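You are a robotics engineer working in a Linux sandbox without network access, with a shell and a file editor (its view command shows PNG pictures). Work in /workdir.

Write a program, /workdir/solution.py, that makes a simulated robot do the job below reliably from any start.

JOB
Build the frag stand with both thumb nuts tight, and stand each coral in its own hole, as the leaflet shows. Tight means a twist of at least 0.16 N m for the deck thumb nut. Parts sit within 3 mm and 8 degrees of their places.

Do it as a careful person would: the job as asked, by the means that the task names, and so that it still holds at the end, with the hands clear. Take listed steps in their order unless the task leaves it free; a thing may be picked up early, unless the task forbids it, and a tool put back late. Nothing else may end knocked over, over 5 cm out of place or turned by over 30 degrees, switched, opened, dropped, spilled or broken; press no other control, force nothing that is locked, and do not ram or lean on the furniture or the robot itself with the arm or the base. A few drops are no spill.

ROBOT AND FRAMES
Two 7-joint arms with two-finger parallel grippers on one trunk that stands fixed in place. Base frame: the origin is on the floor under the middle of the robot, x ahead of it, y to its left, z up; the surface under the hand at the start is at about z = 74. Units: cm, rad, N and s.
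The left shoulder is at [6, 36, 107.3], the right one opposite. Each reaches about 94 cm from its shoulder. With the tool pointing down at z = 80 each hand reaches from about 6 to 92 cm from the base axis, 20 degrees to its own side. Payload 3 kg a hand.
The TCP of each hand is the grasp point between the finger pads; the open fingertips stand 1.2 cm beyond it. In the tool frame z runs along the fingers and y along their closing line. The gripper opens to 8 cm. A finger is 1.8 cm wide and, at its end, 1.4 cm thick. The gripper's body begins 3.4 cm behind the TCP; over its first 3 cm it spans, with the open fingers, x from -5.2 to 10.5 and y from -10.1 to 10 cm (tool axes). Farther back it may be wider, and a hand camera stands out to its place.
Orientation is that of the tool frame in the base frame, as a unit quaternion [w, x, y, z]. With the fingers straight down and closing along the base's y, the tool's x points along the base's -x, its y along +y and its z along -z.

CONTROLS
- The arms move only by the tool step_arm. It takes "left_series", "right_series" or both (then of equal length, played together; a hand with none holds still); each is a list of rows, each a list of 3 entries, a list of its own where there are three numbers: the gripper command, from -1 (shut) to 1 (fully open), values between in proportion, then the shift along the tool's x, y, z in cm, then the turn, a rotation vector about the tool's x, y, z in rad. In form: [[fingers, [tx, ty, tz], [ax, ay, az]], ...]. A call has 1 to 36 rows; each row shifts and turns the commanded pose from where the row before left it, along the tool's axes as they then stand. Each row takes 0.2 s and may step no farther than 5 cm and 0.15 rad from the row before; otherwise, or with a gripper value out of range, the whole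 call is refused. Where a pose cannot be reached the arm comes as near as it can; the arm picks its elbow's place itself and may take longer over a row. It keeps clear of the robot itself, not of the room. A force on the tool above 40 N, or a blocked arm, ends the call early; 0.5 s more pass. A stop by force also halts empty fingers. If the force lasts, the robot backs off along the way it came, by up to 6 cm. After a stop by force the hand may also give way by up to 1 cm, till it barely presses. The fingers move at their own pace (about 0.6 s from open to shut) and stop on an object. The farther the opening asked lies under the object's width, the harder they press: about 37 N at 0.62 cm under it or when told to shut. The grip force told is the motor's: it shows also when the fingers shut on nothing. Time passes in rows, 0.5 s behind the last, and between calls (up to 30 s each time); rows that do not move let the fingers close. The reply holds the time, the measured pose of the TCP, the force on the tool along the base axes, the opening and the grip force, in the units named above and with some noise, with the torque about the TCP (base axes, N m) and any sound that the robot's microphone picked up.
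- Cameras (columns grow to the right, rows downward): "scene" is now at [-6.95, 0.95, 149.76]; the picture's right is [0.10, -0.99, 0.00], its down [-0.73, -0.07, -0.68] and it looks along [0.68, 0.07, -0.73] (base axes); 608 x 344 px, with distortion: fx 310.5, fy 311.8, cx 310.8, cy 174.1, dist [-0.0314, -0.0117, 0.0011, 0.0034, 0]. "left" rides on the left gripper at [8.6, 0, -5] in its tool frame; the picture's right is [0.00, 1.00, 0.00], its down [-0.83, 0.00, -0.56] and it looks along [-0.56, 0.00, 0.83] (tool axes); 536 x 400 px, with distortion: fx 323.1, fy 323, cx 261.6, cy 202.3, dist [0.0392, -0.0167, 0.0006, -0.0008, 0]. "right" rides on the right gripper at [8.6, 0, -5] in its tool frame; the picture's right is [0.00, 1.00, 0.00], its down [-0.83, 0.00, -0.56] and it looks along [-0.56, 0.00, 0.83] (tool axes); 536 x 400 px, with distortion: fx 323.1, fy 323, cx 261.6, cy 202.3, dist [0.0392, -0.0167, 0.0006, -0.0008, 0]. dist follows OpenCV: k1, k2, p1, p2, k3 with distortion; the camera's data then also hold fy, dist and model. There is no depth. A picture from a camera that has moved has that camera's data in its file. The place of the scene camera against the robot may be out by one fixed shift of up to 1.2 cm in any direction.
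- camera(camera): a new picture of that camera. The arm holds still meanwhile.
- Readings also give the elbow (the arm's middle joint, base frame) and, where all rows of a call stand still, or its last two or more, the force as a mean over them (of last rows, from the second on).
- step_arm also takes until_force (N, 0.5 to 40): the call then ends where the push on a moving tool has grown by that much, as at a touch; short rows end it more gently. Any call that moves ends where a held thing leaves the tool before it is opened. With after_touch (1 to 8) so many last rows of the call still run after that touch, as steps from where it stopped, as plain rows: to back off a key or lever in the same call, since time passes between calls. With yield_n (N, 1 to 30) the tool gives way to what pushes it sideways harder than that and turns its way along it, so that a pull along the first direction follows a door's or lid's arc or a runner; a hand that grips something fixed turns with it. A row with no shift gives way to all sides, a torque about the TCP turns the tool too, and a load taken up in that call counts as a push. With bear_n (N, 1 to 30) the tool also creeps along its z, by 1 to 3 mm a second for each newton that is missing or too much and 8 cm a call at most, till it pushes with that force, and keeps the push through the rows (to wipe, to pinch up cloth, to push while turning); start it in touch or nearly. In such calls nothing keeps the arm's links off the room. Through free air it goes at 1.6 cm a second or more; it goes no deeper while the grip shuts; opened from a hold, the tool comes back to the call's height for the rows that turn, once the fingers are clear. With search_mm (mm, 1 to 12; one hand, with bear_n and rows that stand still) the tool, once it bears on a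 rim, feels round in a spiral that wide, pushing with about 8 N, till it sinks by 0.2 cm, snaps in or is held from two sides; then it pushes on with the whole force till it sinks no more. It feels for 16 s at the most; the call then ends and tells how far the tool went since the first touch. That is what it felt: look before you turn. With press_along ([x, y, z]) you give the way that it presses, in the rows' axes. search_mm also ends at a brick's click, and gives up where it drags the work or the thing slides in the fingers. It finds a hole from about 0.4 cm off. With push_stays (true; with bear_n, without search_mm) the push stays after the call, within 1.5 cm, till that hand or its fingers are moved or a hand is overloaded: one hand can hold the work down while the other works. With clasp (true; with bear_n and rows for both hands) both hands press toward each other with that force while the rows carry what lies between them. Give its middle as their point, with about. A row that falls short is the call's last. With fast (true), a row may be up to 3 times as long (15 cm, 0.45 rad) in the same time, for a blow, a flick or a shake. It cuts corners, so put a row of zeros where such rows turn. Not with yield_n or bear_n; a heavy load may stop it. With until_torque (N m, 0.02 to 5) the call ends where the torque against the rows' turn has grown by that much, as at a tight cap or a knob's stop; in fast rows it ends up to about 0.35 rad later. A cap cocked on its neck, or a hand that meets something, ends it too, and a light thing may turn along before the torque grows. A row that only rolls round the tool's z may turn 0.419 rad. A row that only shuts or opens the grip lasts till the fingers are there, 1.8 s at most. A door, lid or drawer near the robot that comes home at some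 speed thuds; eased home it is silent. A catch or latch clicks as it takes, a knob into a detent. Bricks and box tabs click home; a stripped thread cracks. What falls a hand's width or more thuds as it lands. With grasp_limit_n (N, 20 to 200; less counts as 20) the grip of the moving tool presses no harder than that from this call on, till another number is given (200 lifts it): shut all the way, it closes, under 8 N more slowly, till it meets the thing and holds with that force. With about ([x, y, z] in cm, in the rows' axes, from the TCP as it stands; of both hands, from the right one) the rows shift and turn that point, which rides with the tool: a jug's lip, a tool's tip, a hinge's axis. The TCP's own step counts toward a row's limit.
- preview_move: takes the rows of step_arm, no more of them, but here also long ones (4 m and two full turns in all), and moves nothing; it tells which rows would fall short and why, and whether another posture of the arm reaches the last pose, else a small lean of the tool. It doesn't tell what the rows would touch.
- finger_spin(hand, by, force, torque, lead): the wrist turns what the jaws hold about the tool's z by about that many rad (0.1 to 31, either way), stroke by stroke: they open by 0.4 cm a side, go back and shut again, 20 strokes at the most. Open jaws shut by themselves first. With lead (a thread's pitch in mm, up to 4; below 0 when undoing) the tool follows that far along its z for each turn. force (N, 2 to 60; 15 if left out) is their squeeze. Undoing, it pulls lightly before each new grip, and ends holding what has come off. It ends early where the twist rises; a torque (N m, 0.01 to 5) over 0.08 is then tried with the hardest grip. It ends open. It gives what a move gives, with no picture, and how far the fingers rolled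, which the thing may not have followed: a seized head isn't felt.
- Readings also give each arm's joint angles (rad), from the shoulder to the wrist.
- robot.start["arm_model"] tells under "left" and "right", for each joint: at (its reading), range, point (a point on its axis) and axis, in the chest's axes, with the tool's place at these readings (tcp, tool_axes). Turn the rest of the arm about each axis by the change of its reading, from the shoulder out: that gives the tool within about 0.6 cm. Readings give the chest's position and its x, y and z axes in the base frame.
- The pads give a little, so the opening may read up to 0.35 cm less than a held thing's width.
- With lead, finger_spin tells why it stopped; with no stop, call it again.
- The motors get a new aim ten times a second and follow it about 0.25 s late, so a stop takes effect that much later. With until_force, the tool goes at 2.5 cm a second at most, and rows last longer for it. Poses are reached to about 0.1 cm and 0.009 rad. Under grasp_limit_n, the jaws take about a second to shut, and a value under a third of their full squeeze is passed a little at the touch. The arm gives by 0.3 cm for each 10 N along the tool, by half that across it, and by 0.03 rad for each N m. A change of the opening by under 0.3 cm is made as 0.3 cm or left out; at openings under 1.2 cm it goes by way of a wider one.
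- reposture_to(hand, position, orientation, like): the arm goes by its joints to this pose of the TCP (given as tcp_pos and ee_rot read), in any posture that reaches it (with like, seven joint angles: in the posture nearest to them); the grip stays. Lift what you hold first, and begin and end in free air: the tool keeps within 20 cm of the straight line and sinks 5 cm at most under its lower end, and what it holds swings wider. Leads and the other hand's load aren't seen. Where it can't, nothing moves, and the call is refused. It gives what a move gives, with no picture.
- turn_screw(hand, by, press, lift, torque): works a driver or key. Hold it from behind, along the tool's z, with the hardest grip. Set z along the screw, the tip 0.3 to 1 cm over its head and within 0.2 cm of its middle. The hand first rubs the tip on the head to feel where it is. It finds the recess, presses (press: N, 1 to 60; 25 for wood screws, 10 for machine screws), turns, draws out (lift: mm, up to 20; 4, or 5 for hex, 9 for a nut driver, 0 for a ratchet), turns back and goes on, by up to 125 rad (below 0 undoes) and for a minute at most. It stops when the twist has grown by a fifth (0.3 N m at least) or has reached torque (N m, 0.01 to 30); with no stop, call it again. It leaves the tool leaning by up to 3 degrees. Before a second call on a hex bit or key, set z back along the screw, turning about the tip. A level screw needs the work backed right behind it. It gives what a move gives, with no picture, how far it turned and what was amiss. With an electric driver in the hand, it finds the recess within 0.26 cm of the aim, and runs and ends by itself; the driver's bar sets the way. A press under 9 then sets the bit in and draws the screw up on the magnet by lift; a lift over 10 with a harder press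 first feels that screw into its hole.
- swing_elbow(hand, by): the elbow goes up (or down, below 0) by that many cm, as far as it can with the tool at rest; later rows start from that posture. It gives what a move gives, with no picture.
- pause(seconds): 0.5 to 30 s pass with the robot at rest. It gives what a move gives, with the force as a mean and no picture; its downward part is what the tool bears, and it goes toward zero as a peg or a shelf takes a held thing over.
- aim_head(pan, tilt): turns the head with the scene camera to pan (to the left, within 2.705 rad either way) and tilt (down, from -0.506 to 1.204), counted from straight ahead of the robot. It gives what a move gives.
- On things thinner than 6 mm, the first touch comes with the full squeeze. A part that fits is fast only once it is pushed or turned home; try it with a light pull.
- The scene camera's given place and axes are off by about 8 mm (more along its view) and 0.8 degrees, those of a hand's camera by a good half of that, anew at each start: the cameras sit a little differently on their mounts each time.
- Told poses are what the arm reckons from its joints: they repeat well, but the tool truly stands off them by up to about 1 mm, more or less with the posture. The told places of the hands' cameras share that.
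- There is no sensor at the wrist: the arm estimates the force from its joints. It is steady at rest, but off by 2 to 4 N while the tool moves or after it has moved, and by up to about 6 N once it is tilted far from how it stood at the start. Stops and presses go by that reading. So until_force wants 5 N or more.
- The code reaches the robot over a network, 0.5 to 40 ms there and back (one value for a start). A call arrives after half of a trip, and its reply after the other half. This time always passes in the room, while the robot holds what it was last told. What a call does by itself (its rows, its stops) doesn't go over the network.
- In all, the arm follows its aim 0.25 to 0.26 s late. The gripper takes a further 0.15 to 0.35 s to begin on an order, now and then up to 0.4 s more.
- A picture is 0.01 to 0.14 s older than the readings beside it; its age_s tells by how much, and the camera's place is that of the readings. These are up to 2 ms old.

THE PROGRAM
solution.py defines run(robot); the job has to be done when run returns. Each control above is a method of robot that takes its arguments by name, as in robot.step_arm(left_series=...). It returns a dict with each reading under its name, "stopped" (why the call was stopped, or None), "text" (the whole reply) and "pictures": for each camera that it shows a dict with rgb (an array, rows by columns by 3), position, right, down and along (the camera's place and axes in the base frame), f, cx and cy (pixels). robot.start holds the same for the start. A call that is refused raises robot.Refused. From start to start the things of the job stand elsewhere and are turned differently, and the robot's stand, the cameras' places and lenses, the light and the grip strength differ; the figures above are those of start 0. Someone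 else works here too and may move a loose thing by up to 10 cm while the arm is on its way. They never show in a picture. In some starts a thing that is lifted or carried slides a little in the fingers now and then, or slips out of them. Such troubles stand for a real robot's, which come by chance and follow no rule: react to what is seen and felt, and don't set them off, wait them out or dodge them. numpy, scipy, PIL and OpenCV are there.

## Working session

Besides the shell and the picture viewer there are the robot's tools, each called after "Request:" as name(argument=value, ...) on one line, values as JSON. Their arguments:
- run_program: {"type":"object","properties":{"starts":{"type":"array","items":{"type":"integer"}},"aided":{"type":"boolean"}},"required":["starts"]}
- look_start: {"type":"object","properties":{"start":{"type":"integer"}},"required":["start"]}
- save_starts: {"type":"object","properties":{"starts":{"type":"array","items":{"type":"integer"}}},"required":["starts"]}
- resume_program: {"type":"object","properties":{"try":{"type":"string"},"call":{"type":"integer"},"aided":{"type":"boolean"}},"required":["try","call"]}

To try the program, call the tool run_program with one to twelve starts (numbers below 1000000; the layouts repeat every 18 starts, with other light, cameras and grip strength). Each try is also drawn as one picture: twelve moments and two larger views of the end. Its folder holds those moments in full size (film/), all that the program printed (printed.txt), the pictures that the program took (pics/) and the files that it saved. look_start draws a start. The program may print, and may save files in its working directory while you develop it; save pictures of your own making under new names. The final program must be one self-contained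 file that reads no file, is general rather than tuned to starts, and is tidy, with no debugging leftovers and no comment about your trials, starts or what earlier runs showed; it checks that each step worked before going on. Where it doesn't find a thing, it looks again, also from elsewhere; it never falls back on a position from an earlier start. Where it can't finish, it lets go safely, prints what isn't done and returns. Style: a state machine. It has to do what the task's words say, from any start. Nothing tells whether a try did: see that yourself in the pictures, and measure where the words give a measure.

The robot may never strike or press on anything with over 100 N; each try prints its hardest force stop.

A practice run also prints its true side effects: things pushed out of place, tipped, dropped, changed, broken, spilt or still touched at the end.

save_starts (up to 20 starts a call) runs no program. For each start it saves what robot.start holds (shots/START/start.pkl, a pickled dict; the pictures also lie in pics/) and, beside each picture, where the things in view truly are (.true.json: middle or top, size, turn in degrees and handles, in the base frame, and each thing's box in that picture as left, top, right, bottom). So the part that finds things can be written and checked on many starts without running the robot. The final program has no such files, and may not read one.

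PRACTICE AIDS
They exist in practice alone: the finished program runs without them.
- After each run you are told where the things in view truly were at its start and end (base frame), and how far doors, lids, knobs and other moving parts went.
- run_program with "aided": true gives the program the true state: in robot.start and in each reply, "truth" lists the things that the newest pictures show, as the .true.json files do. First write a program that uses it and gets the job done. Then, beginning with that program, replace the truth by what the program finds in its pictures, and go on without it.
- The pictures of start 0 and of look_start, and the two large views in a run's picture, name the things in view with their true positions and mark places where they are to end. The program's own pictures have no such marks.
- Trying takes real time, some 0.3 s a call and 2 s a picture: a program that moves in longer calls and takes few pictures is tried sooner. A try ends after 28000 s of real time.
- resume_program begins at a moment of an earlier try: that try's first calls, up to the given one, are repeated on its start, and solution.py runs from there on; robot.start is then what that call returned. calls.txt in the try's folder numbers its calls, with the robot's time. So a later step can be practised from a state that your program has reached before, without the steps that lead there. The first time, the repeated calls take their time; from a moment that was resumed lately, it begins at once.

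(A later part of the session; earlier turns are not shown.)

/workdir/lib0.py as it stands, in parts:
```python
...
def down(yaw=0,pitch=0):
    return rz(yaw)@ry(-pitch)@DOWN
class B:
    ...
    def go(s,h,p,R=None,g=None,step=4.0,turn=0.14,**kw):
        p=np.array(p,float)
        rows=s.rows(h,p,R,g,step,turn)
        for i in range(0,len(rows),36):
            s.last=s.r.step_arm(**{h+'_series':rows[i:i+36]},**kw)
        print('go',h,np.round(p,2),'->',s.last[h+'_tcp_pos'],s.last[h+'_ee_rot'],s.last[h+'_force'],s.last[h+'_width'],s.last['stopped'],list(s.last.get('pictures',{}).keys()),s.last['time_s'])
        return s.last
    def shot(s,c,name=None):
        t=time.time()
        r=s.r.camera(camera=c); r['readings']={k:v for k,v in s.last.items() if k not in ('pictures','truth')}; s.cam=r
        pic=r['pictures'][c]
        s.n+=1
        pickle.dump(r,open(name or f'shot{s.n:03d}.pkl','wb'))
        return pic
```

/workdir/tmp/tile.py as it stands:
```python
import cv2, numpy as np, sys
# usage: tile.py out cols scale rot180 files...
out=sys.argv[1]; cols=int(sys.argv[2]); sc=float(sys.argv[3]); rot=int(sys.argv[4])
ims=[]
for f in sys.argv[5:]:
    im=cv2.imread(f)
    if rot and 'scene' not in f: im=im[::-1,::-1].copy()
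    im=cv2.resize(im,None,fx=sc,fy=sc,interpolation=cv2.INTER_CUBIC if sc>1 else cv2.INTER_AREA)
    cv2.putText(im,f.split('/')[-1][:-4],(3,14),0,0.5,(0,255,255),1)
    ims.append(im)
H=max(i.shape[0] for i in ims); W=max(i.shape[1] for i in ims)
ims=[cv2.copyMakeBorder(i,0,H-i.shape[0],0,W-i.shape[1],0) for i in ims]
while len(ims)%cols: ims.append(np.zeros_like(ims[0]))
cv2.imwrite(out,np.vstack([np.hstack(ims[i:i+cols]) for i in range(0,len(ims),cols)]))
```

View /workdir/tmp/a.png

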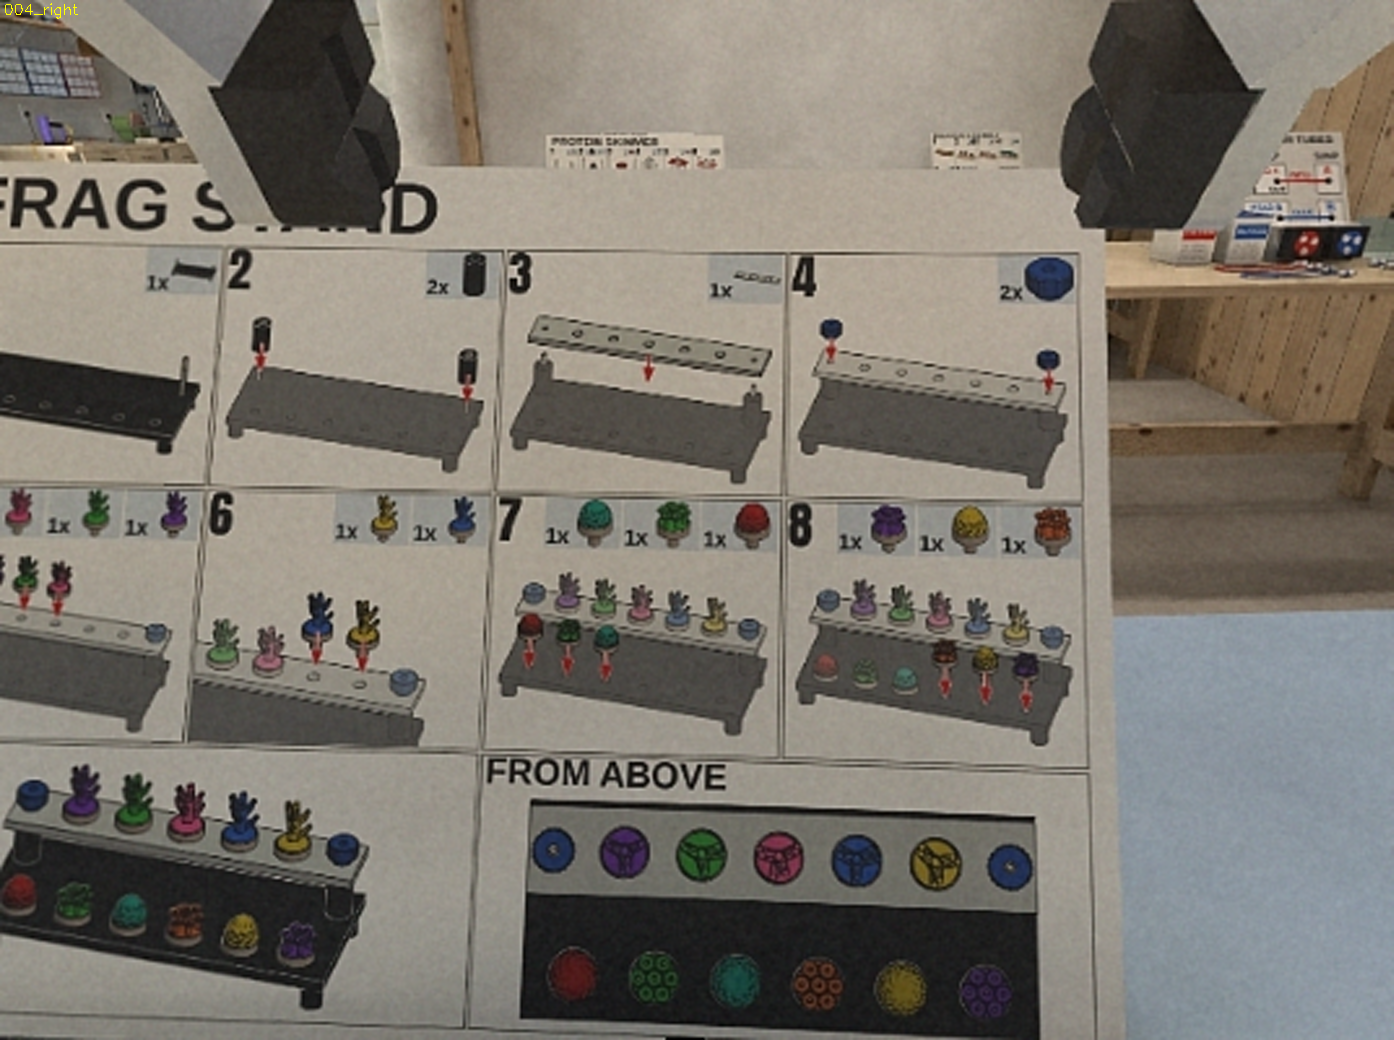

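View /workdir/tmp/b.png

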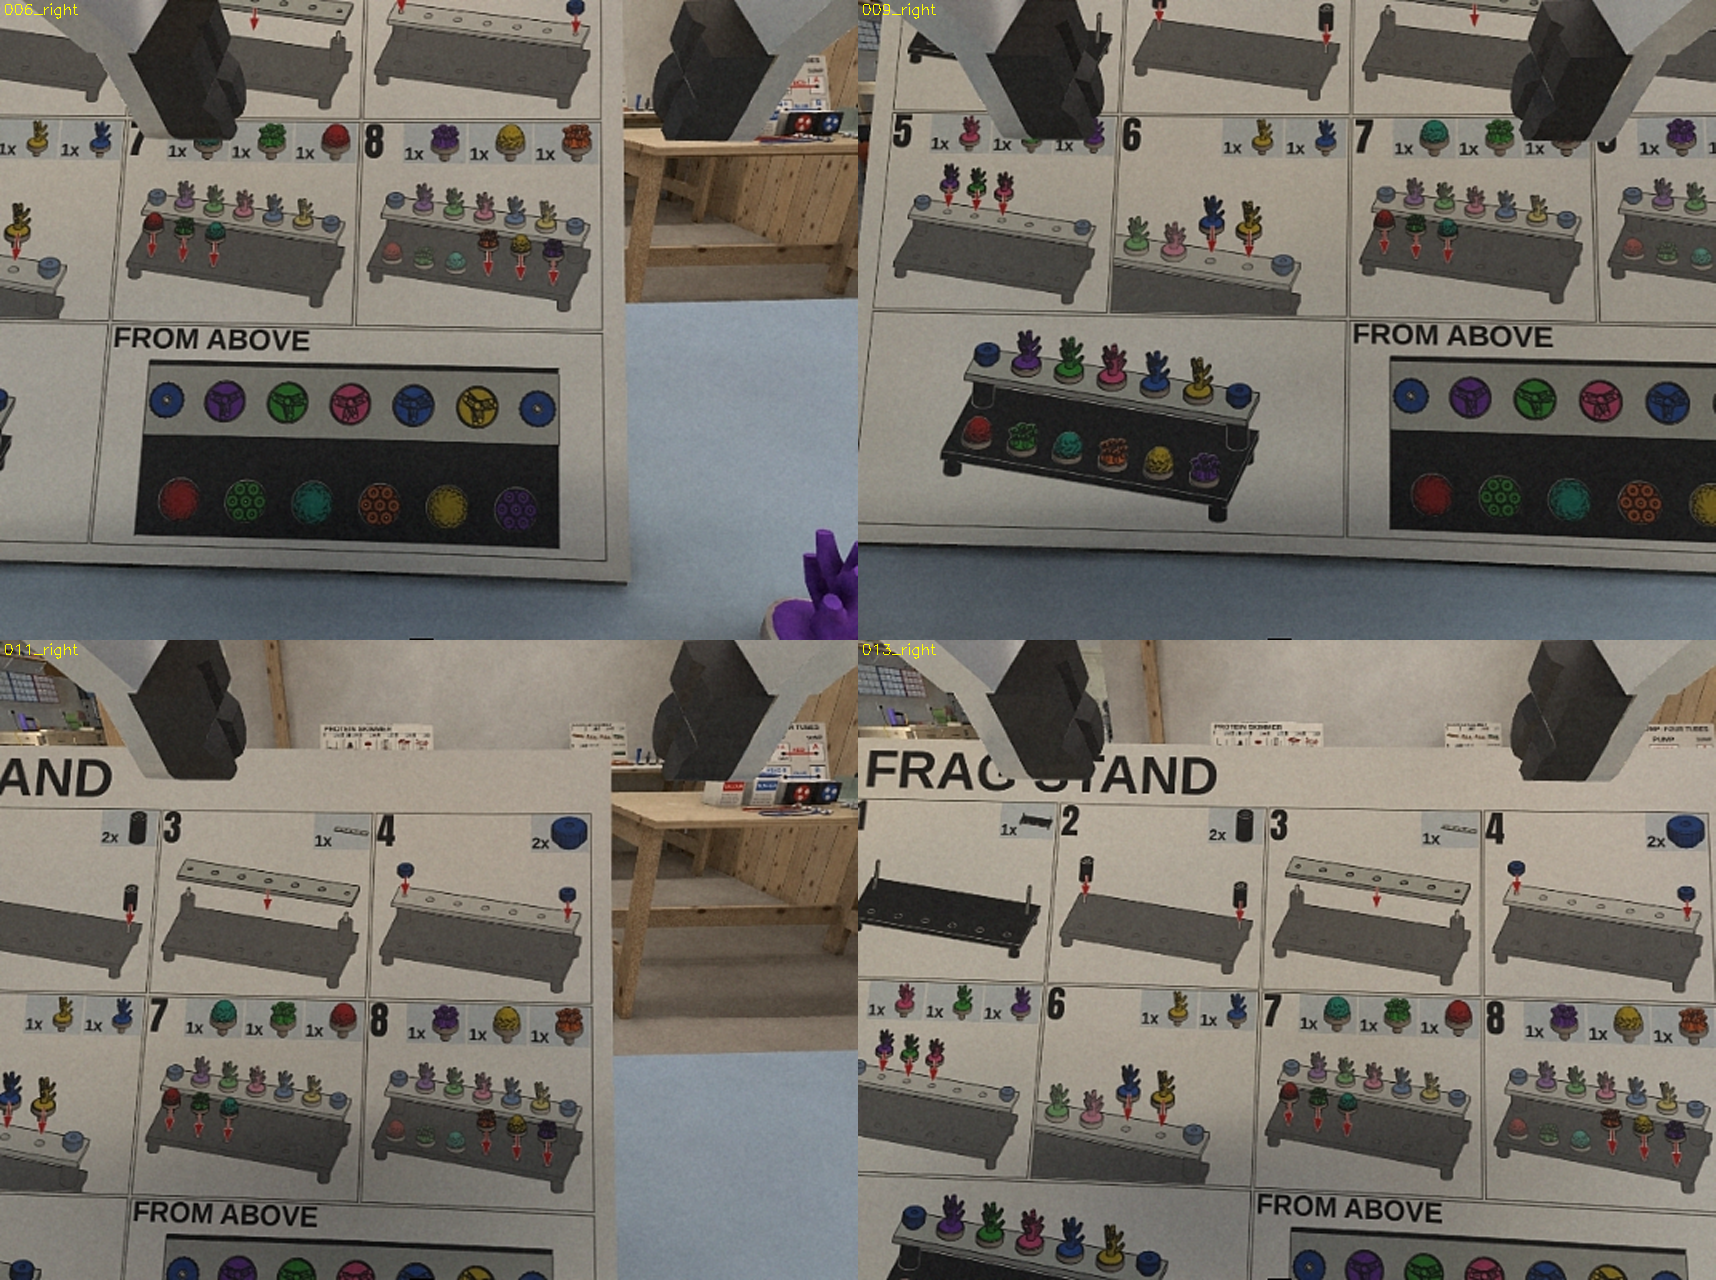

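```bash
cd /workdir; P=runs/005_start0/pics; python3 tmp/tile.py tmp/b.png 2 1.6 1 $P/016_right.png $P/018_right.png $P/020_right.png $P/023_right.png $P/025_right.png $P/027_scene.png
```

```text
(no output)
```

View /workdir/tmp/b.png

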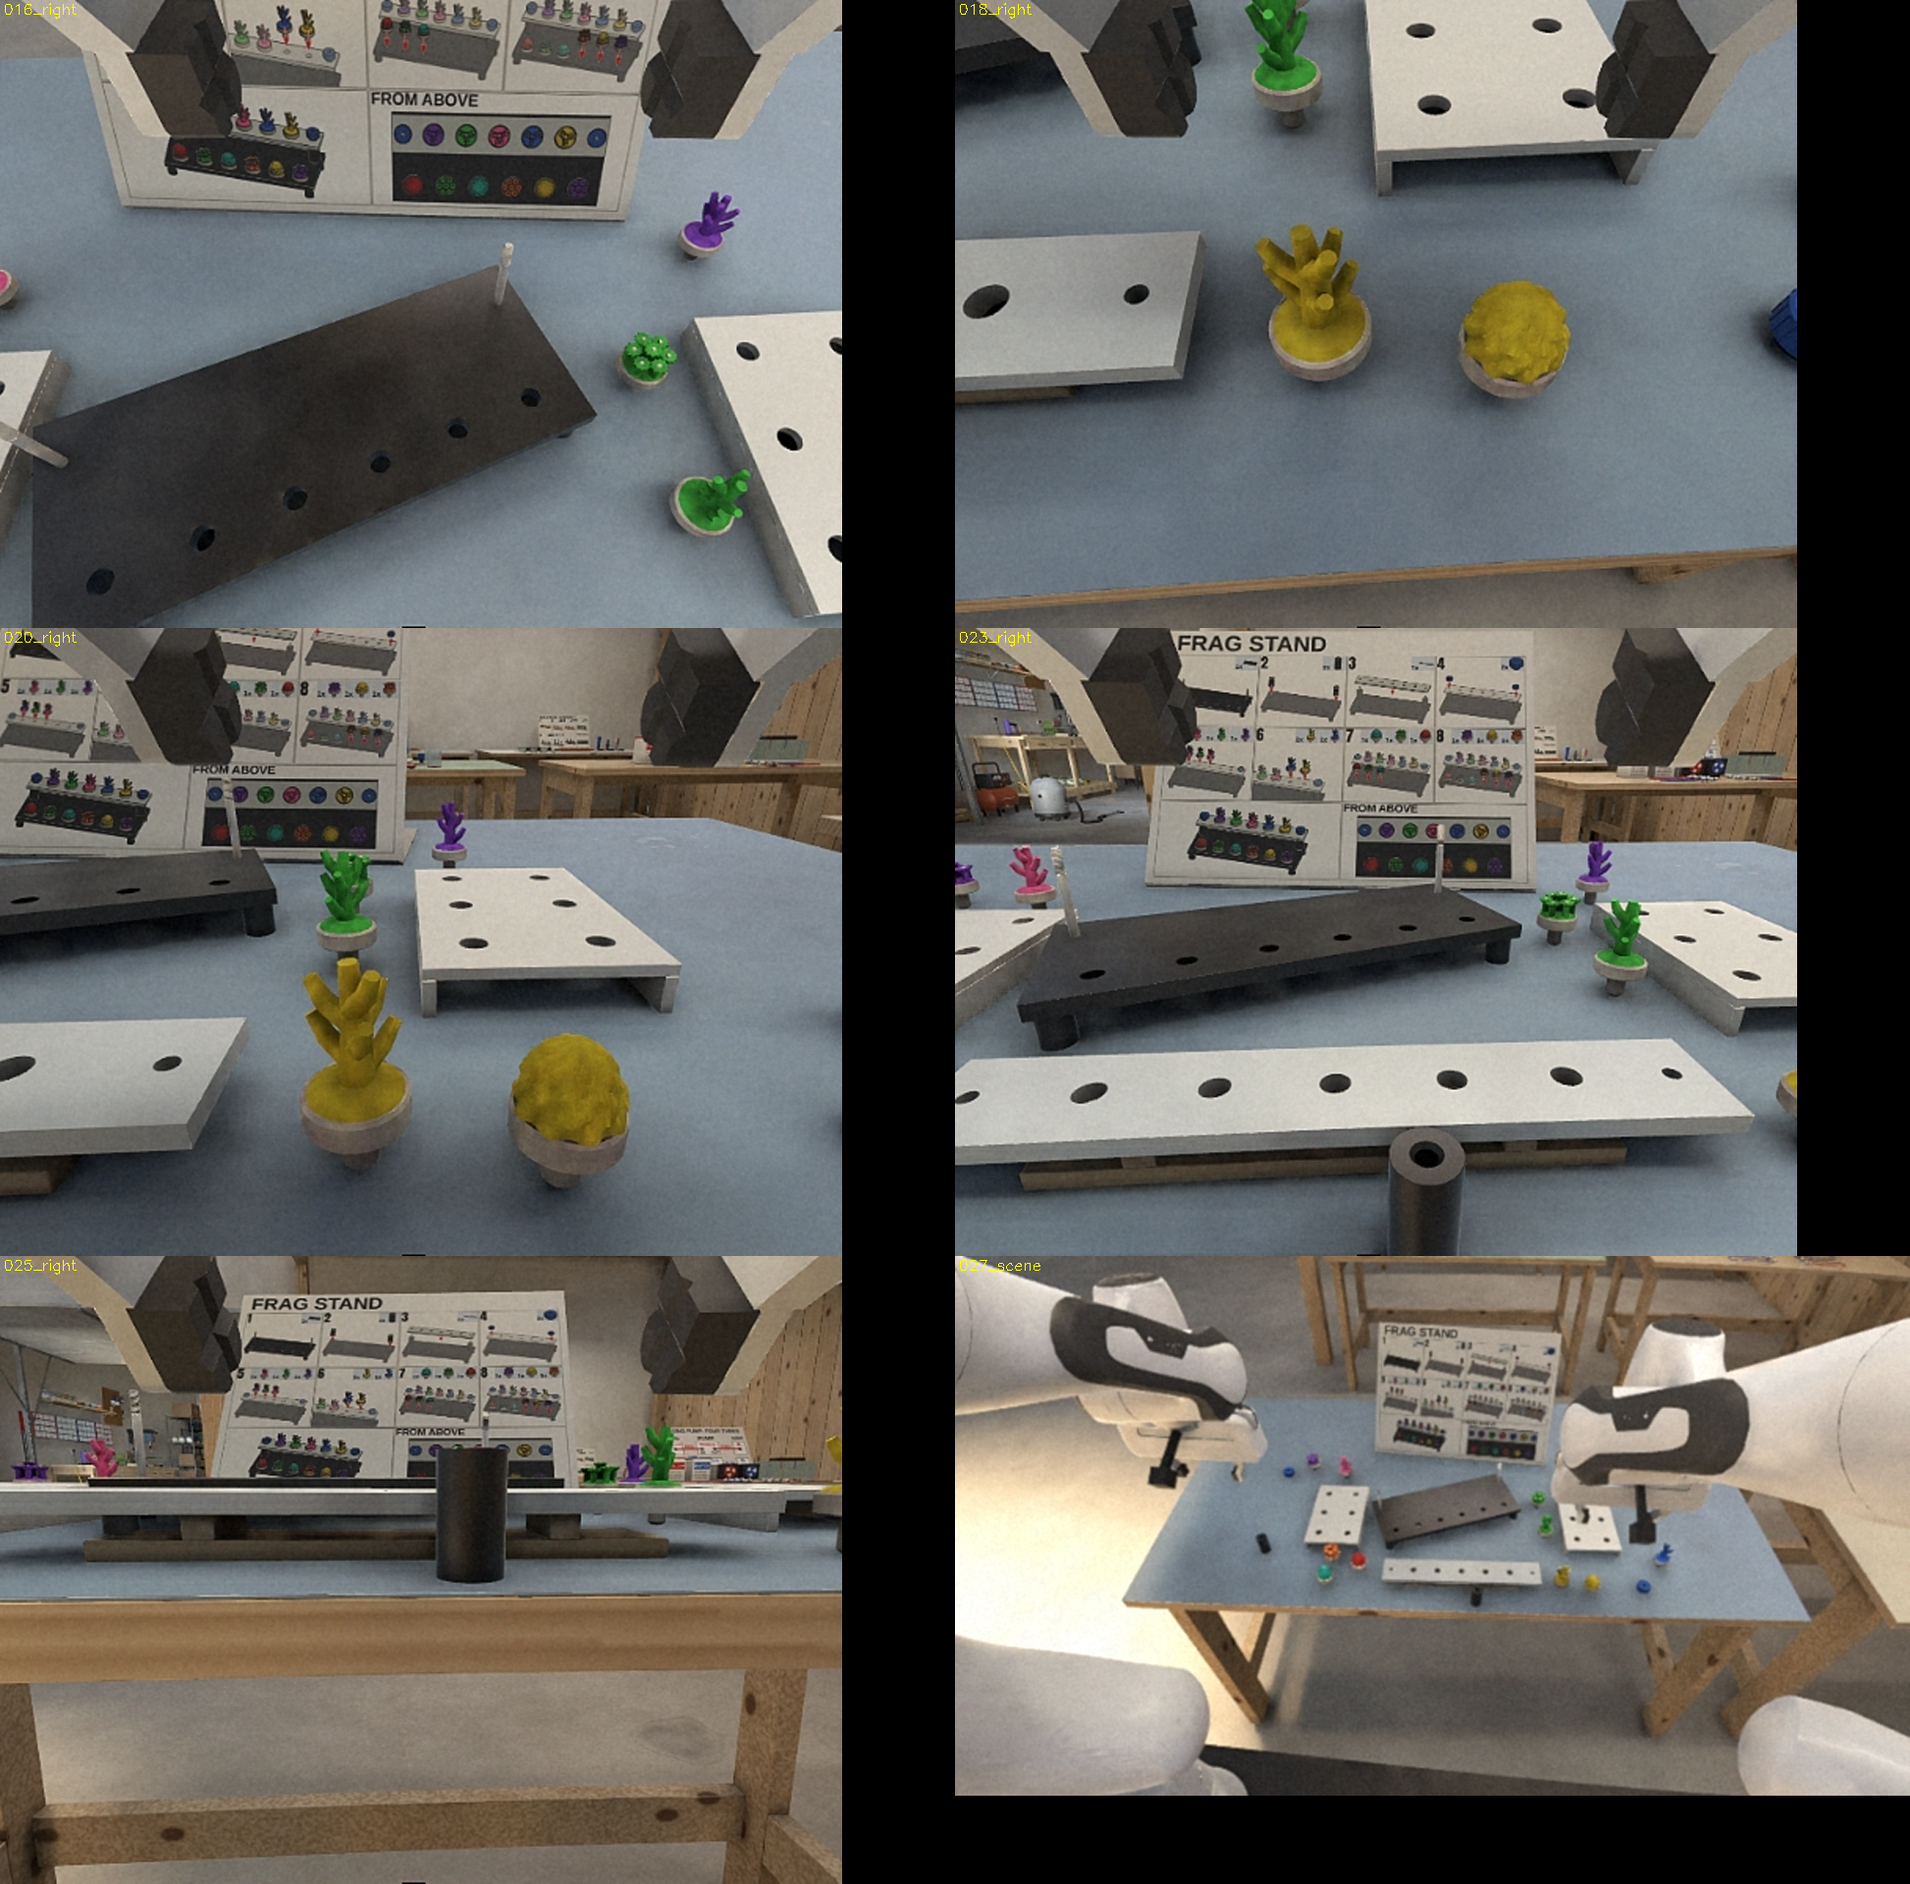

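```bash
cd /workdir; cat > exp2.py <<'E'
def run(robot):
    b=B(robot)
    b.go('right',[55,-2,102],down(0,0))
    b.go('left',[55,16,109],down(-math.pi/2,0.98))
    b.shot('left')
    b.go('right',[55,-2,102],down(math.pi/2,0))
    b.shot('left')
    b.go('right',[55,-2,102],down(math.pi/2,0),g=-0.25);b.go('right',[55,-2,102],down(math.pi/2,0),g=-0.25)
    b.shot('left'); b.shot('right')
    b.go('right',[55,2,104],down(math.pi/2,0.9),g=1)
    b.shot('left')
    b.go('right',[55,-2,102],down(0,0),g=-1)
    b.shot('left'); b.shot('right')
    b.go('right',[55,-10,100],down(0,0),g=1)
    # precision
    def show(tag,r):
        print(tag,r['right_tcp_pos'],r['right_ee_rot'],r['right_joint angles'],r['right_force'],r['time_s'])
    for i in range(3):
        show('zero',robot.step_arm(right_series=[[1,[0,0,0],[0,0,0]]]))
    for i in range(4):
        show('x+.05',robot.step_arm(right_series=[[1,[0.05,0,0],[0,0,0]]]))
    for i in range(4):
        show('y+.05',robot.step_arm(right_series=[[1,[0,0.05,0],[0,0,0]]]))
    for i in range(4):
        show('rz+.003',robot.step_arm(right_series=[[1,[0,0,0],[0,0,0.003]]]))
    for i in range(3):
        show('z+3',robot.step_arm(right_series=[[1,[0,0,3],[0,0,0]]]))
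    show('pause',robot.pause(seconds=1))
    for i in range(3):
        show('z-3',robot.step_arm(right_series=[[1,[0,0,-3],[0,0,0]]]))
    r=robot.preview_move(right_series=[[1,[-60,0,0],[0,0,0]]]); print(r)
    r=robot.preview_move(right_series=[[1,[-5,0,0],[0,0,3]]]); print(r)
    r=robot.preview_move(right_series=[[1,[-5,0,0],[0,0,0]]]); print(r)
E
cat lib0.py exp2.py > solution.py
```

```text
(no output)
```

Request:
run_program(starts=[0])

```text
start 0: the program ran to its end; ended at 33 s after 40 calls; force stops 0; side effects: none; picture: runs/006_start0/film.png
truly, at the start (base frame, cm): frag stand base middle [68.7, 6.7, 78.3], turned -66.0 degrees; upper deck middle [51.5, 2.1, 76.2], turned -87.0 degrees; deck spacer middle [55.2, 42.7, 76.0], turned -155.0 degrees; deck spacer middle [46.5, -1.0, 76.0], turned 99.0 degrees; purple branch coral middle [83.6, -20.1, 77.3], turned -142.0 degrees; green branch coral middle [64.2, -14.4, 77.3], turned 150.0 degrees; pink branch coral middle [78.8, 31.0, 77.3], turned -120.0 degrees; blue branch coral middle [58.5, -37.1, 77.3], turned -151.0 degrees; yellow branch coral middle [51.4, -16.9, 77.3], turned -61.0 degrees; red dome coral middle [52.1, 22.2, 76.2], turned -117.0 degrees; green polyp coral middle [72.8, -13.3, 76.1], turned -105.0 degrees; teal dome coral middle [48.2, 28.0, 76.2], turned 102.0 degrees; orange polyp coral middle [53.8, 28.0, 76.1], turned -169.0 degrees; yellow dome coral middle [50.9, -22.4, 76.2], turned 19.0 degrees; purple polyp coral middle [81.1, 39.4, 76.1], turned -93.0 degrees; deck thumb nut middle [78.4, 44.8, 74.8], turned 36.0 degrees
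truly, at the end (base frame, cm): frag stand base middle [68.7, 6.7, 78.3], turned -66.0 degrees; upper deck middle [51.5, 2.1, 76.2], turned -87.0 degrees; deck spacer middle [55.2, 42.7, 76.0], turned -155.0 degrees; deck spacer middle [46.5, -1.0, 76.0], turned 99.0 degrees; purple branch coral middle [83.6, -20.1, 77.3], turned -142.0 degrees; green branch coral middle [64.2, -14.4, 77.3], turned 150.0 degrees; pink branch coral middle [78.8, 31.0, 77.3], turned -120.0 degrees; blue branch coral middle [58.5, -37.1, 77.3], turned -151.0 degrees; yellow branch coral middle [51.4, -16.9, 77.3], turned -61.0 degrees; red dome coral middle [52.1, 22.2, 76.2], turned -117.0 degrees; green polyp coral middle [72.8, -13.3, 76.1], turned -105.0 degrees; teal dome coral middle [48.2, 28.0, 76.2], turned 102.0 degrees; orange polyp coral middle [53.8, 28.0, 76.1], turned -169.0 degrees; yellow dome coral middle [50.9, -22.4, 76.2], turned 19.0 degrees; purple polyp coral middle [81.1, 39.4, 76.1], turned -93.0 degrees; deck thumb nut middle [78.4, 44.8, 74.8], turned 36.0 degrees
92] [2.3, -1.0, 0.7] 22.2
y+.05 [54.81, -9.88, 99.98] [-0.002, -0.002, 1.0, 0.003] [0.34, 0.099, 0.15, 2.14, -0.009, 0.904, 0.492] [2.4, -1.0, 0.8] 22.9
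y+.05 [54.81, -9.76, 99.97] [-0.002, -0.002, 1.0, 0.003] [0.342, 0.099, 0.152, 2.138, -0.009, 0.904, 0.494] [2.4, 0.5, 1.0] 23.6
rz+.003 [54.82, -9.77, 99.96] [-0.002, -0.002, 1.0, 0.003] [0.342, 0.099, 0.152, 2.14, -0.009, 0.904, 0.494] [2.4, 0.5, 1.1] 24.3
rz+.003 [54.82, -9.77, 99.96] [-0.002, -0.002, 1.0, 0.003] [0.342, 0.099, 0.152, 2.14, -0.009, 0.904, 0.494] [2.4, 0.5, 1.1] 25.1
rz+.003 [54.81, -9.77, 99.96] [-0.002, 0.003, 1.0, 0.003] [0.342, 0.099, 0.152, 2.14, -0.009, 0.904, 0.504] [1.9, 1.2, 1.0] 25.8
rz+.003 [54.82, -9.77, 99.97] [-0.002, 0.003, 1.0, 0.003] [0.342, 0.099, 0.152, 2.14, -0.009, 0.904, 0.503] [1.8, 1.1, 0.9] 26.5
z+3 [54.8, -9.76, 97.01] [-0.002, 0.003, 1.0, 0.003] [0.344, 0.145, 0.15, 2.166, -0.019, 0.833, 0.51] [1.0, -1.6, -2.6] 27.2
z+3 [54.8, -9.74, 93.99] [-0.002, 0.002, 1.0, 0.003] [0.346, 0.194, 0.148, 2.187, -0.03, 0.763, 0.517] [2.5, -1.2, 0.0] 28.0
z+3 [54.82, -9.77, 90.93] [-0.002, 0.003, 1.0, 0.003] [0.347, 0.25, 0.145, 2.201, -0.044, 0.693, 0.525] [1.6, -0.1, -0.9] 28.8
pause [54.81, -9.78, 90.96] [-0.002, 0.003, 1.0, 0.003] [0.347, 0.25, 0.145, 2.203, -0.044, 0.693, 0.525] [1.3, 0.0, -0.9] 30.4
z-3 [54.79, -9.82, 93.94] [-0.002, 0.003, 1.0, 0.003] [0.344, 0.192, 0.15, 2.19, -0.03, 0.761, 0.517] [0.8, -1.0, 0.1] 31.1
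z-3 [54.8, -9.8, 96.98] [-0.002, 0.003, 1.0, 0.003] [0.34, 0.143, 0.152, 2.168, -0.017, 0.833, 0.51] [2.4, -2.4, -2.4] 31.8
z-3 [54.79, -9.85, 99.95] [-0.002, 0.003, 1.0, 0.003] [0.339, 0.098, 0.155, 2.142, -0.009, 0.902, 0.503] [1.1, -0.4, 0.1] 32.5
{'stopped': None, 'text': 'right hand would fall short: row 1 (row 1: the arm is stretched; short by 33.8 cm and 0.0 rad; no clear posture reaches the last pose from here)', 'right hand would fall short': 'row 1 (row 1: the arm is stretched; short by 33.8 cm and 0.0 rad; no clear posture reaches the last pose from here)', 'pictures': {}}
{'stopped': None, 'text': 'right hand would fall short: row 1 (row 1: joint 7 at its end (1 is at the shoulder); short by 1.1 cm and 0.628 rad; another posture of the arm reaches the last pose)', 'right hand would fall short': 'row 1 (row 1: joint 7 at its end (1 is at the shoulder); short by 1.1 cm and 0.628 rad; another posture of the arm reaches the last pose)', 'pictures': {}}
{'stopped': None, 'text': 'every row is in reach', 'every row is in reach': '', 'pictures': {}}
```

```bash
cd /workdir; P=runs/006_start0/pics; grep -v "^{" runs/006_start0/printed.txt | head -22; ls $P/*.png | xargs -n1 basename | tr '\n' ' '; python3 tmp/tile.py tmp/b.png 3 1.2 1 $(ls $P/*.png | grep -v 000_)
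```

```text
go right [ 55.  -2. 102.] -> [55.03, -2.03, 102.0] [0.0, 0.0, 1.0, 0.0] [-0.3, 0.2, -1.6] 8.0 None [] 1.2
go left [ 55.  16. 109.] -> [54.97, 16.02, 109.04] [0.333, 0.626, 0.622, -0.331] [-0.4, 0.1, -0.7] 8.0 None [] 4.4
go right [ 55.  -2. 102.] -> [54.99, -1.98, 101.98] [0.001, 0.709, -0.705, 0.0] [1.7, -2.9, 0.4] 8.0 None [] 7.3
go right [ 55.  -2. 102.] -> [54.99, -2.0, 102.07] [-0.001, -0.704, 0.71, 0.0] [1.4, -2.2, -0.9] 3.04 None [] 8.6
go right [ 55.  -2. 102.] -> [54.99, -2.0, 101.98] [-0.001, -0.707, 0.707, 0.0] [1.4, -1.3, -1.1] 3.04 None [] 9.3
go right [ 55.   2. 104.] -> [55.04, 1.98, 103.99] [-0.31, 0.639, -0.634, -0.307] [1.1, -2.0, -0.1] 8.0 None [] 11.3
go right [ 55.  -2. 102.] -> [54.93, -2.02, 101.98] [0.0, 0.004, 1.0, -0.001] [-0.6, -0.7, -0.3] 0.0 None [] 14.5
go right [ 55. -10. 100.] -> [54.98, -9.98, 99.97] [-0.001, -0.002, 1.0, 0.004] [2.0, 0.5, -0.2] 8.0 None [] 15.7
zero [54.99, -9.97, 99.98] [-0.002, -0.002, 1.0, 0.003] [0.34, 0.101, 0.15, 2.136, -0.009, 0.904, 0.49] [2.1, 0.3, -0.4] 16.4
zero [54.99, -9.97, 99.98] [-0.002, -0.002, 1.0, 0.003] [0.34, 0.101, 0.15, 2.136, -0.009, 0.904, 0.49] [2.1, 0.4, -0.4] 17.1
zero [54.99, -9.97, 99.98] [-0.002, -0.002, 1.0, 0.003] [0.34, 0.101, 0.15, 2.136, -0.009, 0.904, 0.49] [2.1, 0.4, -0.3] 17.8
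x+.05 [54.99, -9.97, 99.98] [-0.002, -0.002, 1.0, 0.003] [0.34, 0.101, 0.15, 2.136, -0.009, 0.904, 0.49] [2.2, 0.4, -0.6] 18.6
x+.05 [54.99, -9.97, 99.98] [-0.002, -0.002, 1.0, 0.003] [0.34, 0.101, 0.15, 2.136, -0.009, 0.904, 0.49] [2.1, 0.4, -0.4] 19.3
x+.05 [54.89, -9.98, 99.98] [-0.002, -0.002, 1.0, 0.003] [0.34, 0.099, 0.15, 2.14, -0.009, 0.904, 0.49] [1.5, 0.0, -0.9] 20.0
x+.05 [54.77, -10.0, 99.99] [-0.002, -0.002, 1.0, 0.003] [0.34, 0.096, 0.15, 2.143, -0.009, 0.902, 0.49] [1.5, -0.1, -0.2] 20.7
y+.05 [54.83, -9.98, 99.97] [-0.002, -0.002, 1.0, 0.003] [0.34, 0.098, 0.15, 2.142, -0.009, 0.902, 0.49] [1.7, 0.3, 0.4] 21.4
y+.05 [54.81, -9.87, 99.98] [-0.002, -0.002, 1.0, 0.003] [0.34, 0.099, 0.15, 2.14, -0.009, 0.904, 0.492] [2.3, -1.0, 0.7] 22.2
y+.05 [54.81, -9.88, 99.98] [-0.002, -0.002, 1.0, 0.003] [0.34, 0.099, 0.15, 2.14, -0.009, 0.904, 0.492] [2.4, -1.0, 0.8] 22.9
y+.05 [54.81, -9.76, 99.97] [-0.002, -0.002, 1.0, 0.003] [0.342, 0.099, 0.152, 2.138, -0.009, 0.904, 0.494] [2.4, 0.5, 1.0] 23.6
rz+.003 [54.82, -9.77, 99.96] [-0.002, -0.002, 1.0, 0.003] [0.342, 0.099, 0.152, 2.14, -0.009, 0.904, 0.494] [2.4, 0.5, 1.1] 24.3
rz+.003 [54.82, -9.77, 99.96] [-0.002, -0.002, 1.0, 0.003] [0.342, 0.099, 0.152, 2.14, -0.009, 0.904, 0.494] [2.4, 0.5, 1.1] 25.1
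rz+.003 [54.81, -9.77, 99.96] [-0.002, 0.003, 1.0, 0.003] [0.342, 0.099, 0.152, 2.14, -0.009, 0.904, 0.504] [1.9, 1.2, 1.0] 25.8
000_left.png 000_right.png 000_scene.png 003_left.png 006_left.png 009_left.png 010_right.png 012_left.png 015_left.png 016_right.png 
```

View /workdir/tmp/b.png

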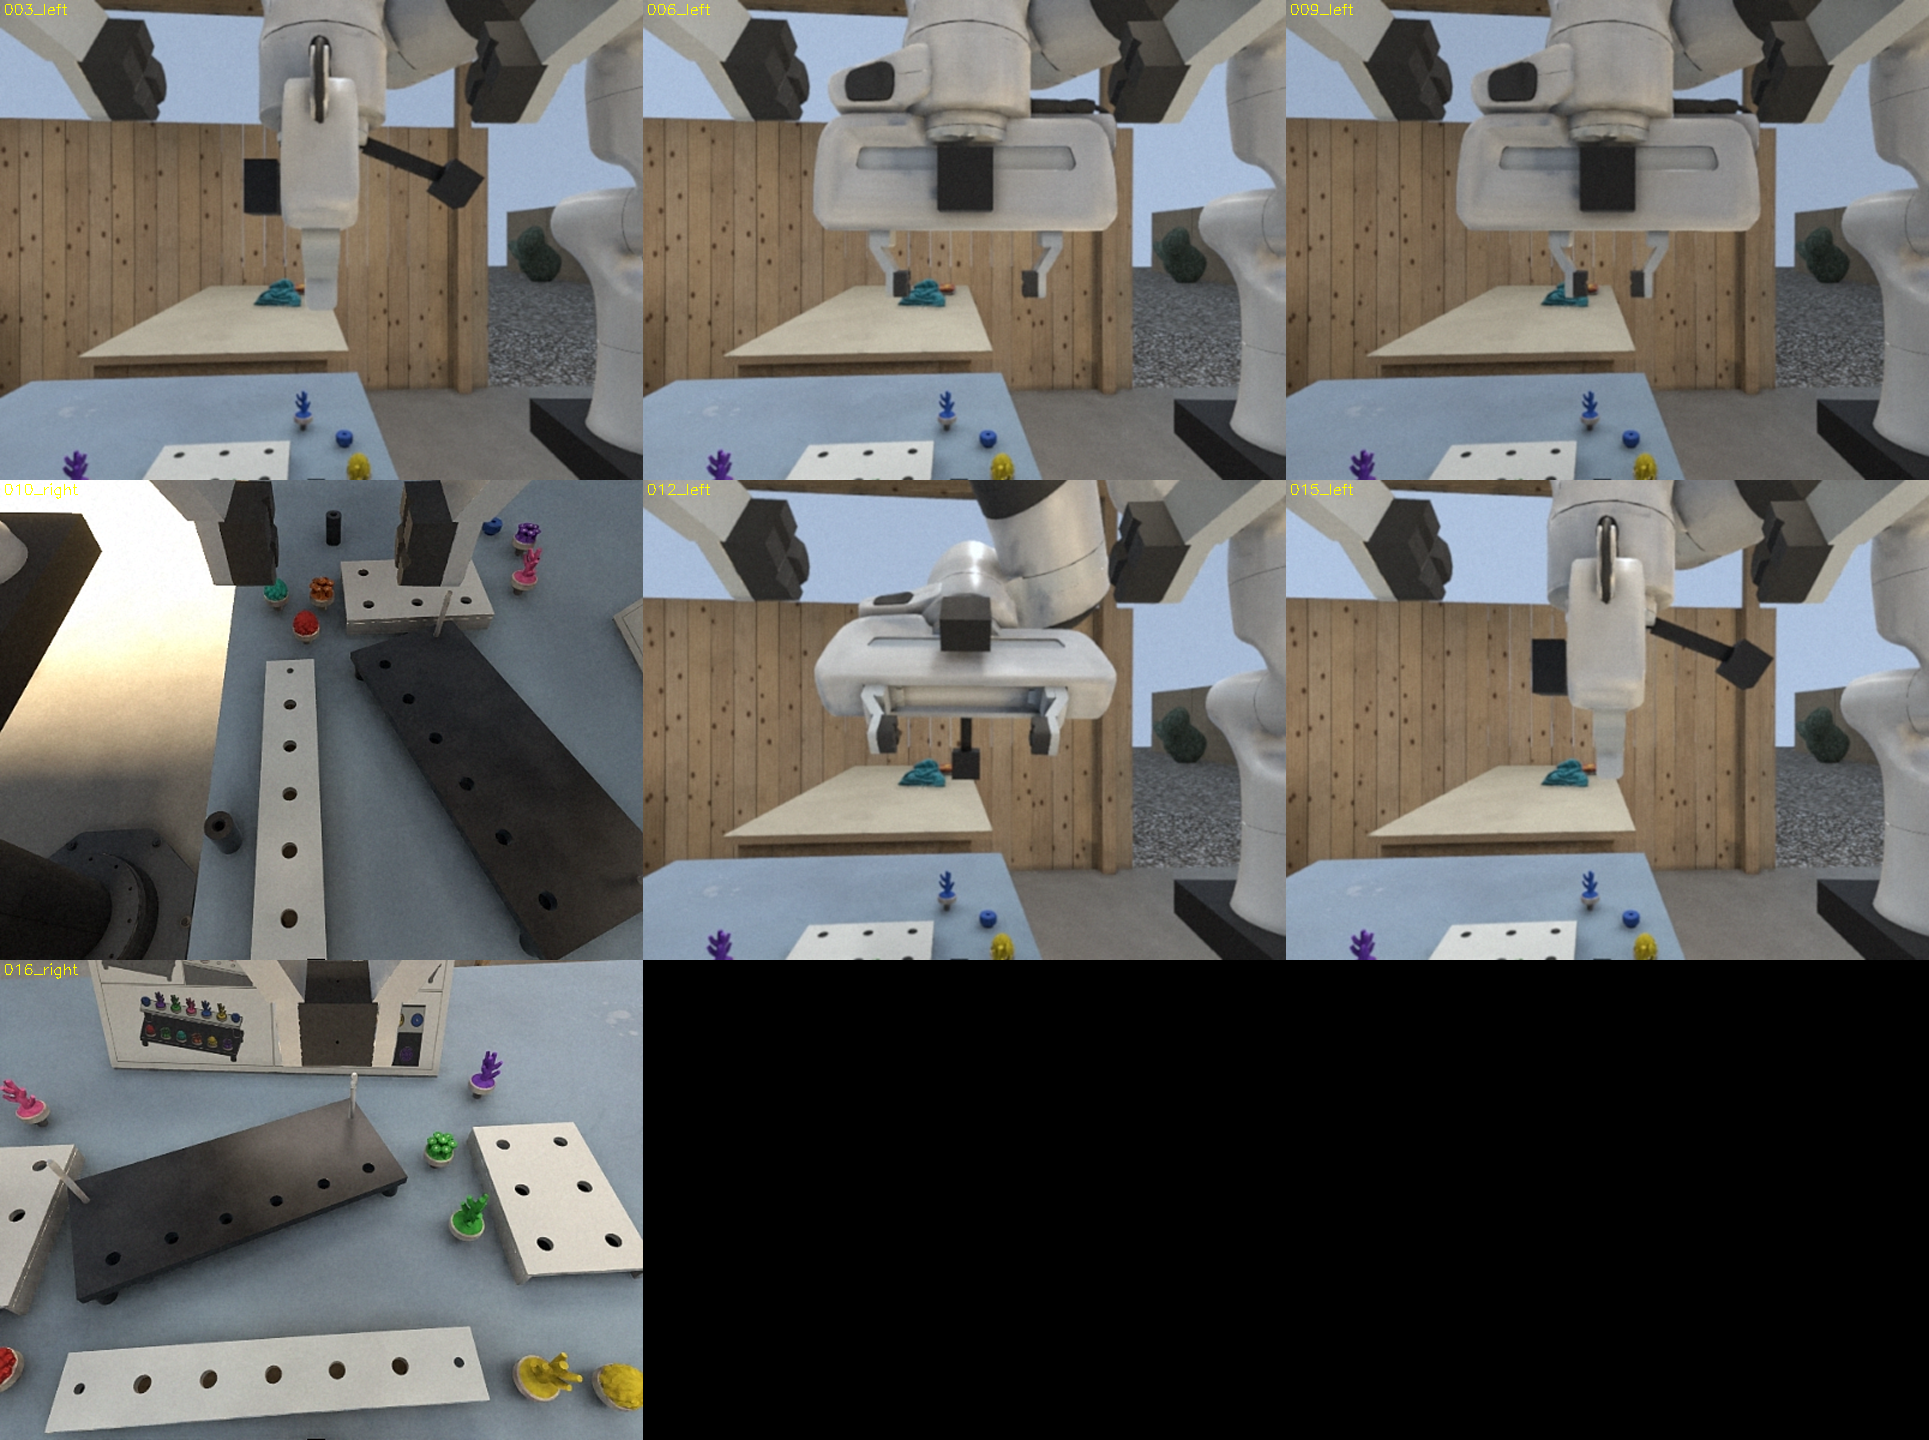

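```bash
cd /workdir; cat > tmp/cam.py <<'E'
import json, numpy as np, cv2
class Cam:
    def __init__(s,path):
        path=path.replace('.png','').replace('.json','')
        j=json.load(open(path+'.json')); s.j=j
        s.img=cv2.imread(path+'.png')
        s.p=np.array(j['position']); s.R=np.array([j['right'],j['down'],j['along']]).T
        s.K=np.array([[j['f'],0,j['cx']],[0,j['fy'],j['cy']],[0,0,1]]); s.d=np.array(j['dist'],float)
    def proj(s,P):
        P=(np.atleast_2d(P)-s.p)@s.R
        return cv2.projectPoints(P.astype(float),np.zeros(3),np.zeros(3),s.K,s.d)[0].reshape(-1,2)
    def rays(s,uv):
        n=cv2.undistortPoints(np.array(uv,float).reshape(-1,1,2),s.K,s.d).reshape(-1,2)
        return np.c_[n,np.ones(len(n))]@s.R.T
    def ortho(s,o,u,v,ur,vr,res=0.02,grid=1.0):
        us=np.arange(ur[0],ur[1],res); vs=np.arange(vr[1],vr[0],-res)
        U,V=np.meshgrid(us,vs)
        P=np.array(o)+U[...,None]*np.array(u)+V[...,None]*np.array(v)
        Q=(P.reshape(-1,3)-s.p)@s.R
        x=Q[:,0]/Q[:,2];y=Q[:,1]/Q[:,2];r2=x*x+y*y;k1,k2,p1,p2,k3=s.d
        f=1+k1*r2+k2*r2*r2
        xd=x*f+2*p1*x*y+p2*(r2+2*x*x); yd=y*f+p1*(r2+2*y*y)+2*p2*x*y
        m=np.stack([xd*s.K[0,0]+s.K[0,2],yd*s.K[1,1]+s.K[1,2]],1).reshape(*U.shape,2).astype(np.float32)
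        im=cv2.remap(s.img,m,None,cv2.INTER_CUBIC)
        if grid:
            ov=im.copy()
            for a in np.arange(np.ceil(ur[0]),ur[1],grid):
                c=int(round((a-ur[0])/res)); cv2.line(ov,(c,0),(c,im.shape[0]),(0,255,255),1); cv2.putText(im,f'{a:g}',(c+2,12),0,.4,(0,0,255),1);cv2.putText(ov,f'{a:g}',(c+2,12),0,.4,(0,0,255),1)
            for a in np.arange(np.ceil(vr[0]),vr[1],grid):
                c=int(round((vr[1]-a)/res)); cv2.line(ov,(0,c),(im.shape[1],c),(0,255,255),1); cv2.putText(im,f'{a:g}',(2,c-2),0,.4,(0,0,255),1);cv2.putText(ov,f'{a:g}',(2,c-2),0,.4,(0,0,255),1)
            im=cv2.addWeighted(im,.7,ov,.3,0)
        return im
E
python3 - <<'E'
import sys; sys.path.insert(0,'/workdir/tmp')
from cam import *
P='/workdir/runs/006_start0/pics/'
a=Cam(P+'015_left').ortho([55,-2,102],[1,0,0],[0,0,1],(-13,7),(-3,16),0.025)
b=Cam(P+'009_left').ortho([55,-2,102],[1,0,0],[0,0,1],(-12,12),(-3,16),0.025)
cv2.imwrite('/workdir/tmp/a.png',np.hstack([a,b]))
E
```

```text
(no output)
```

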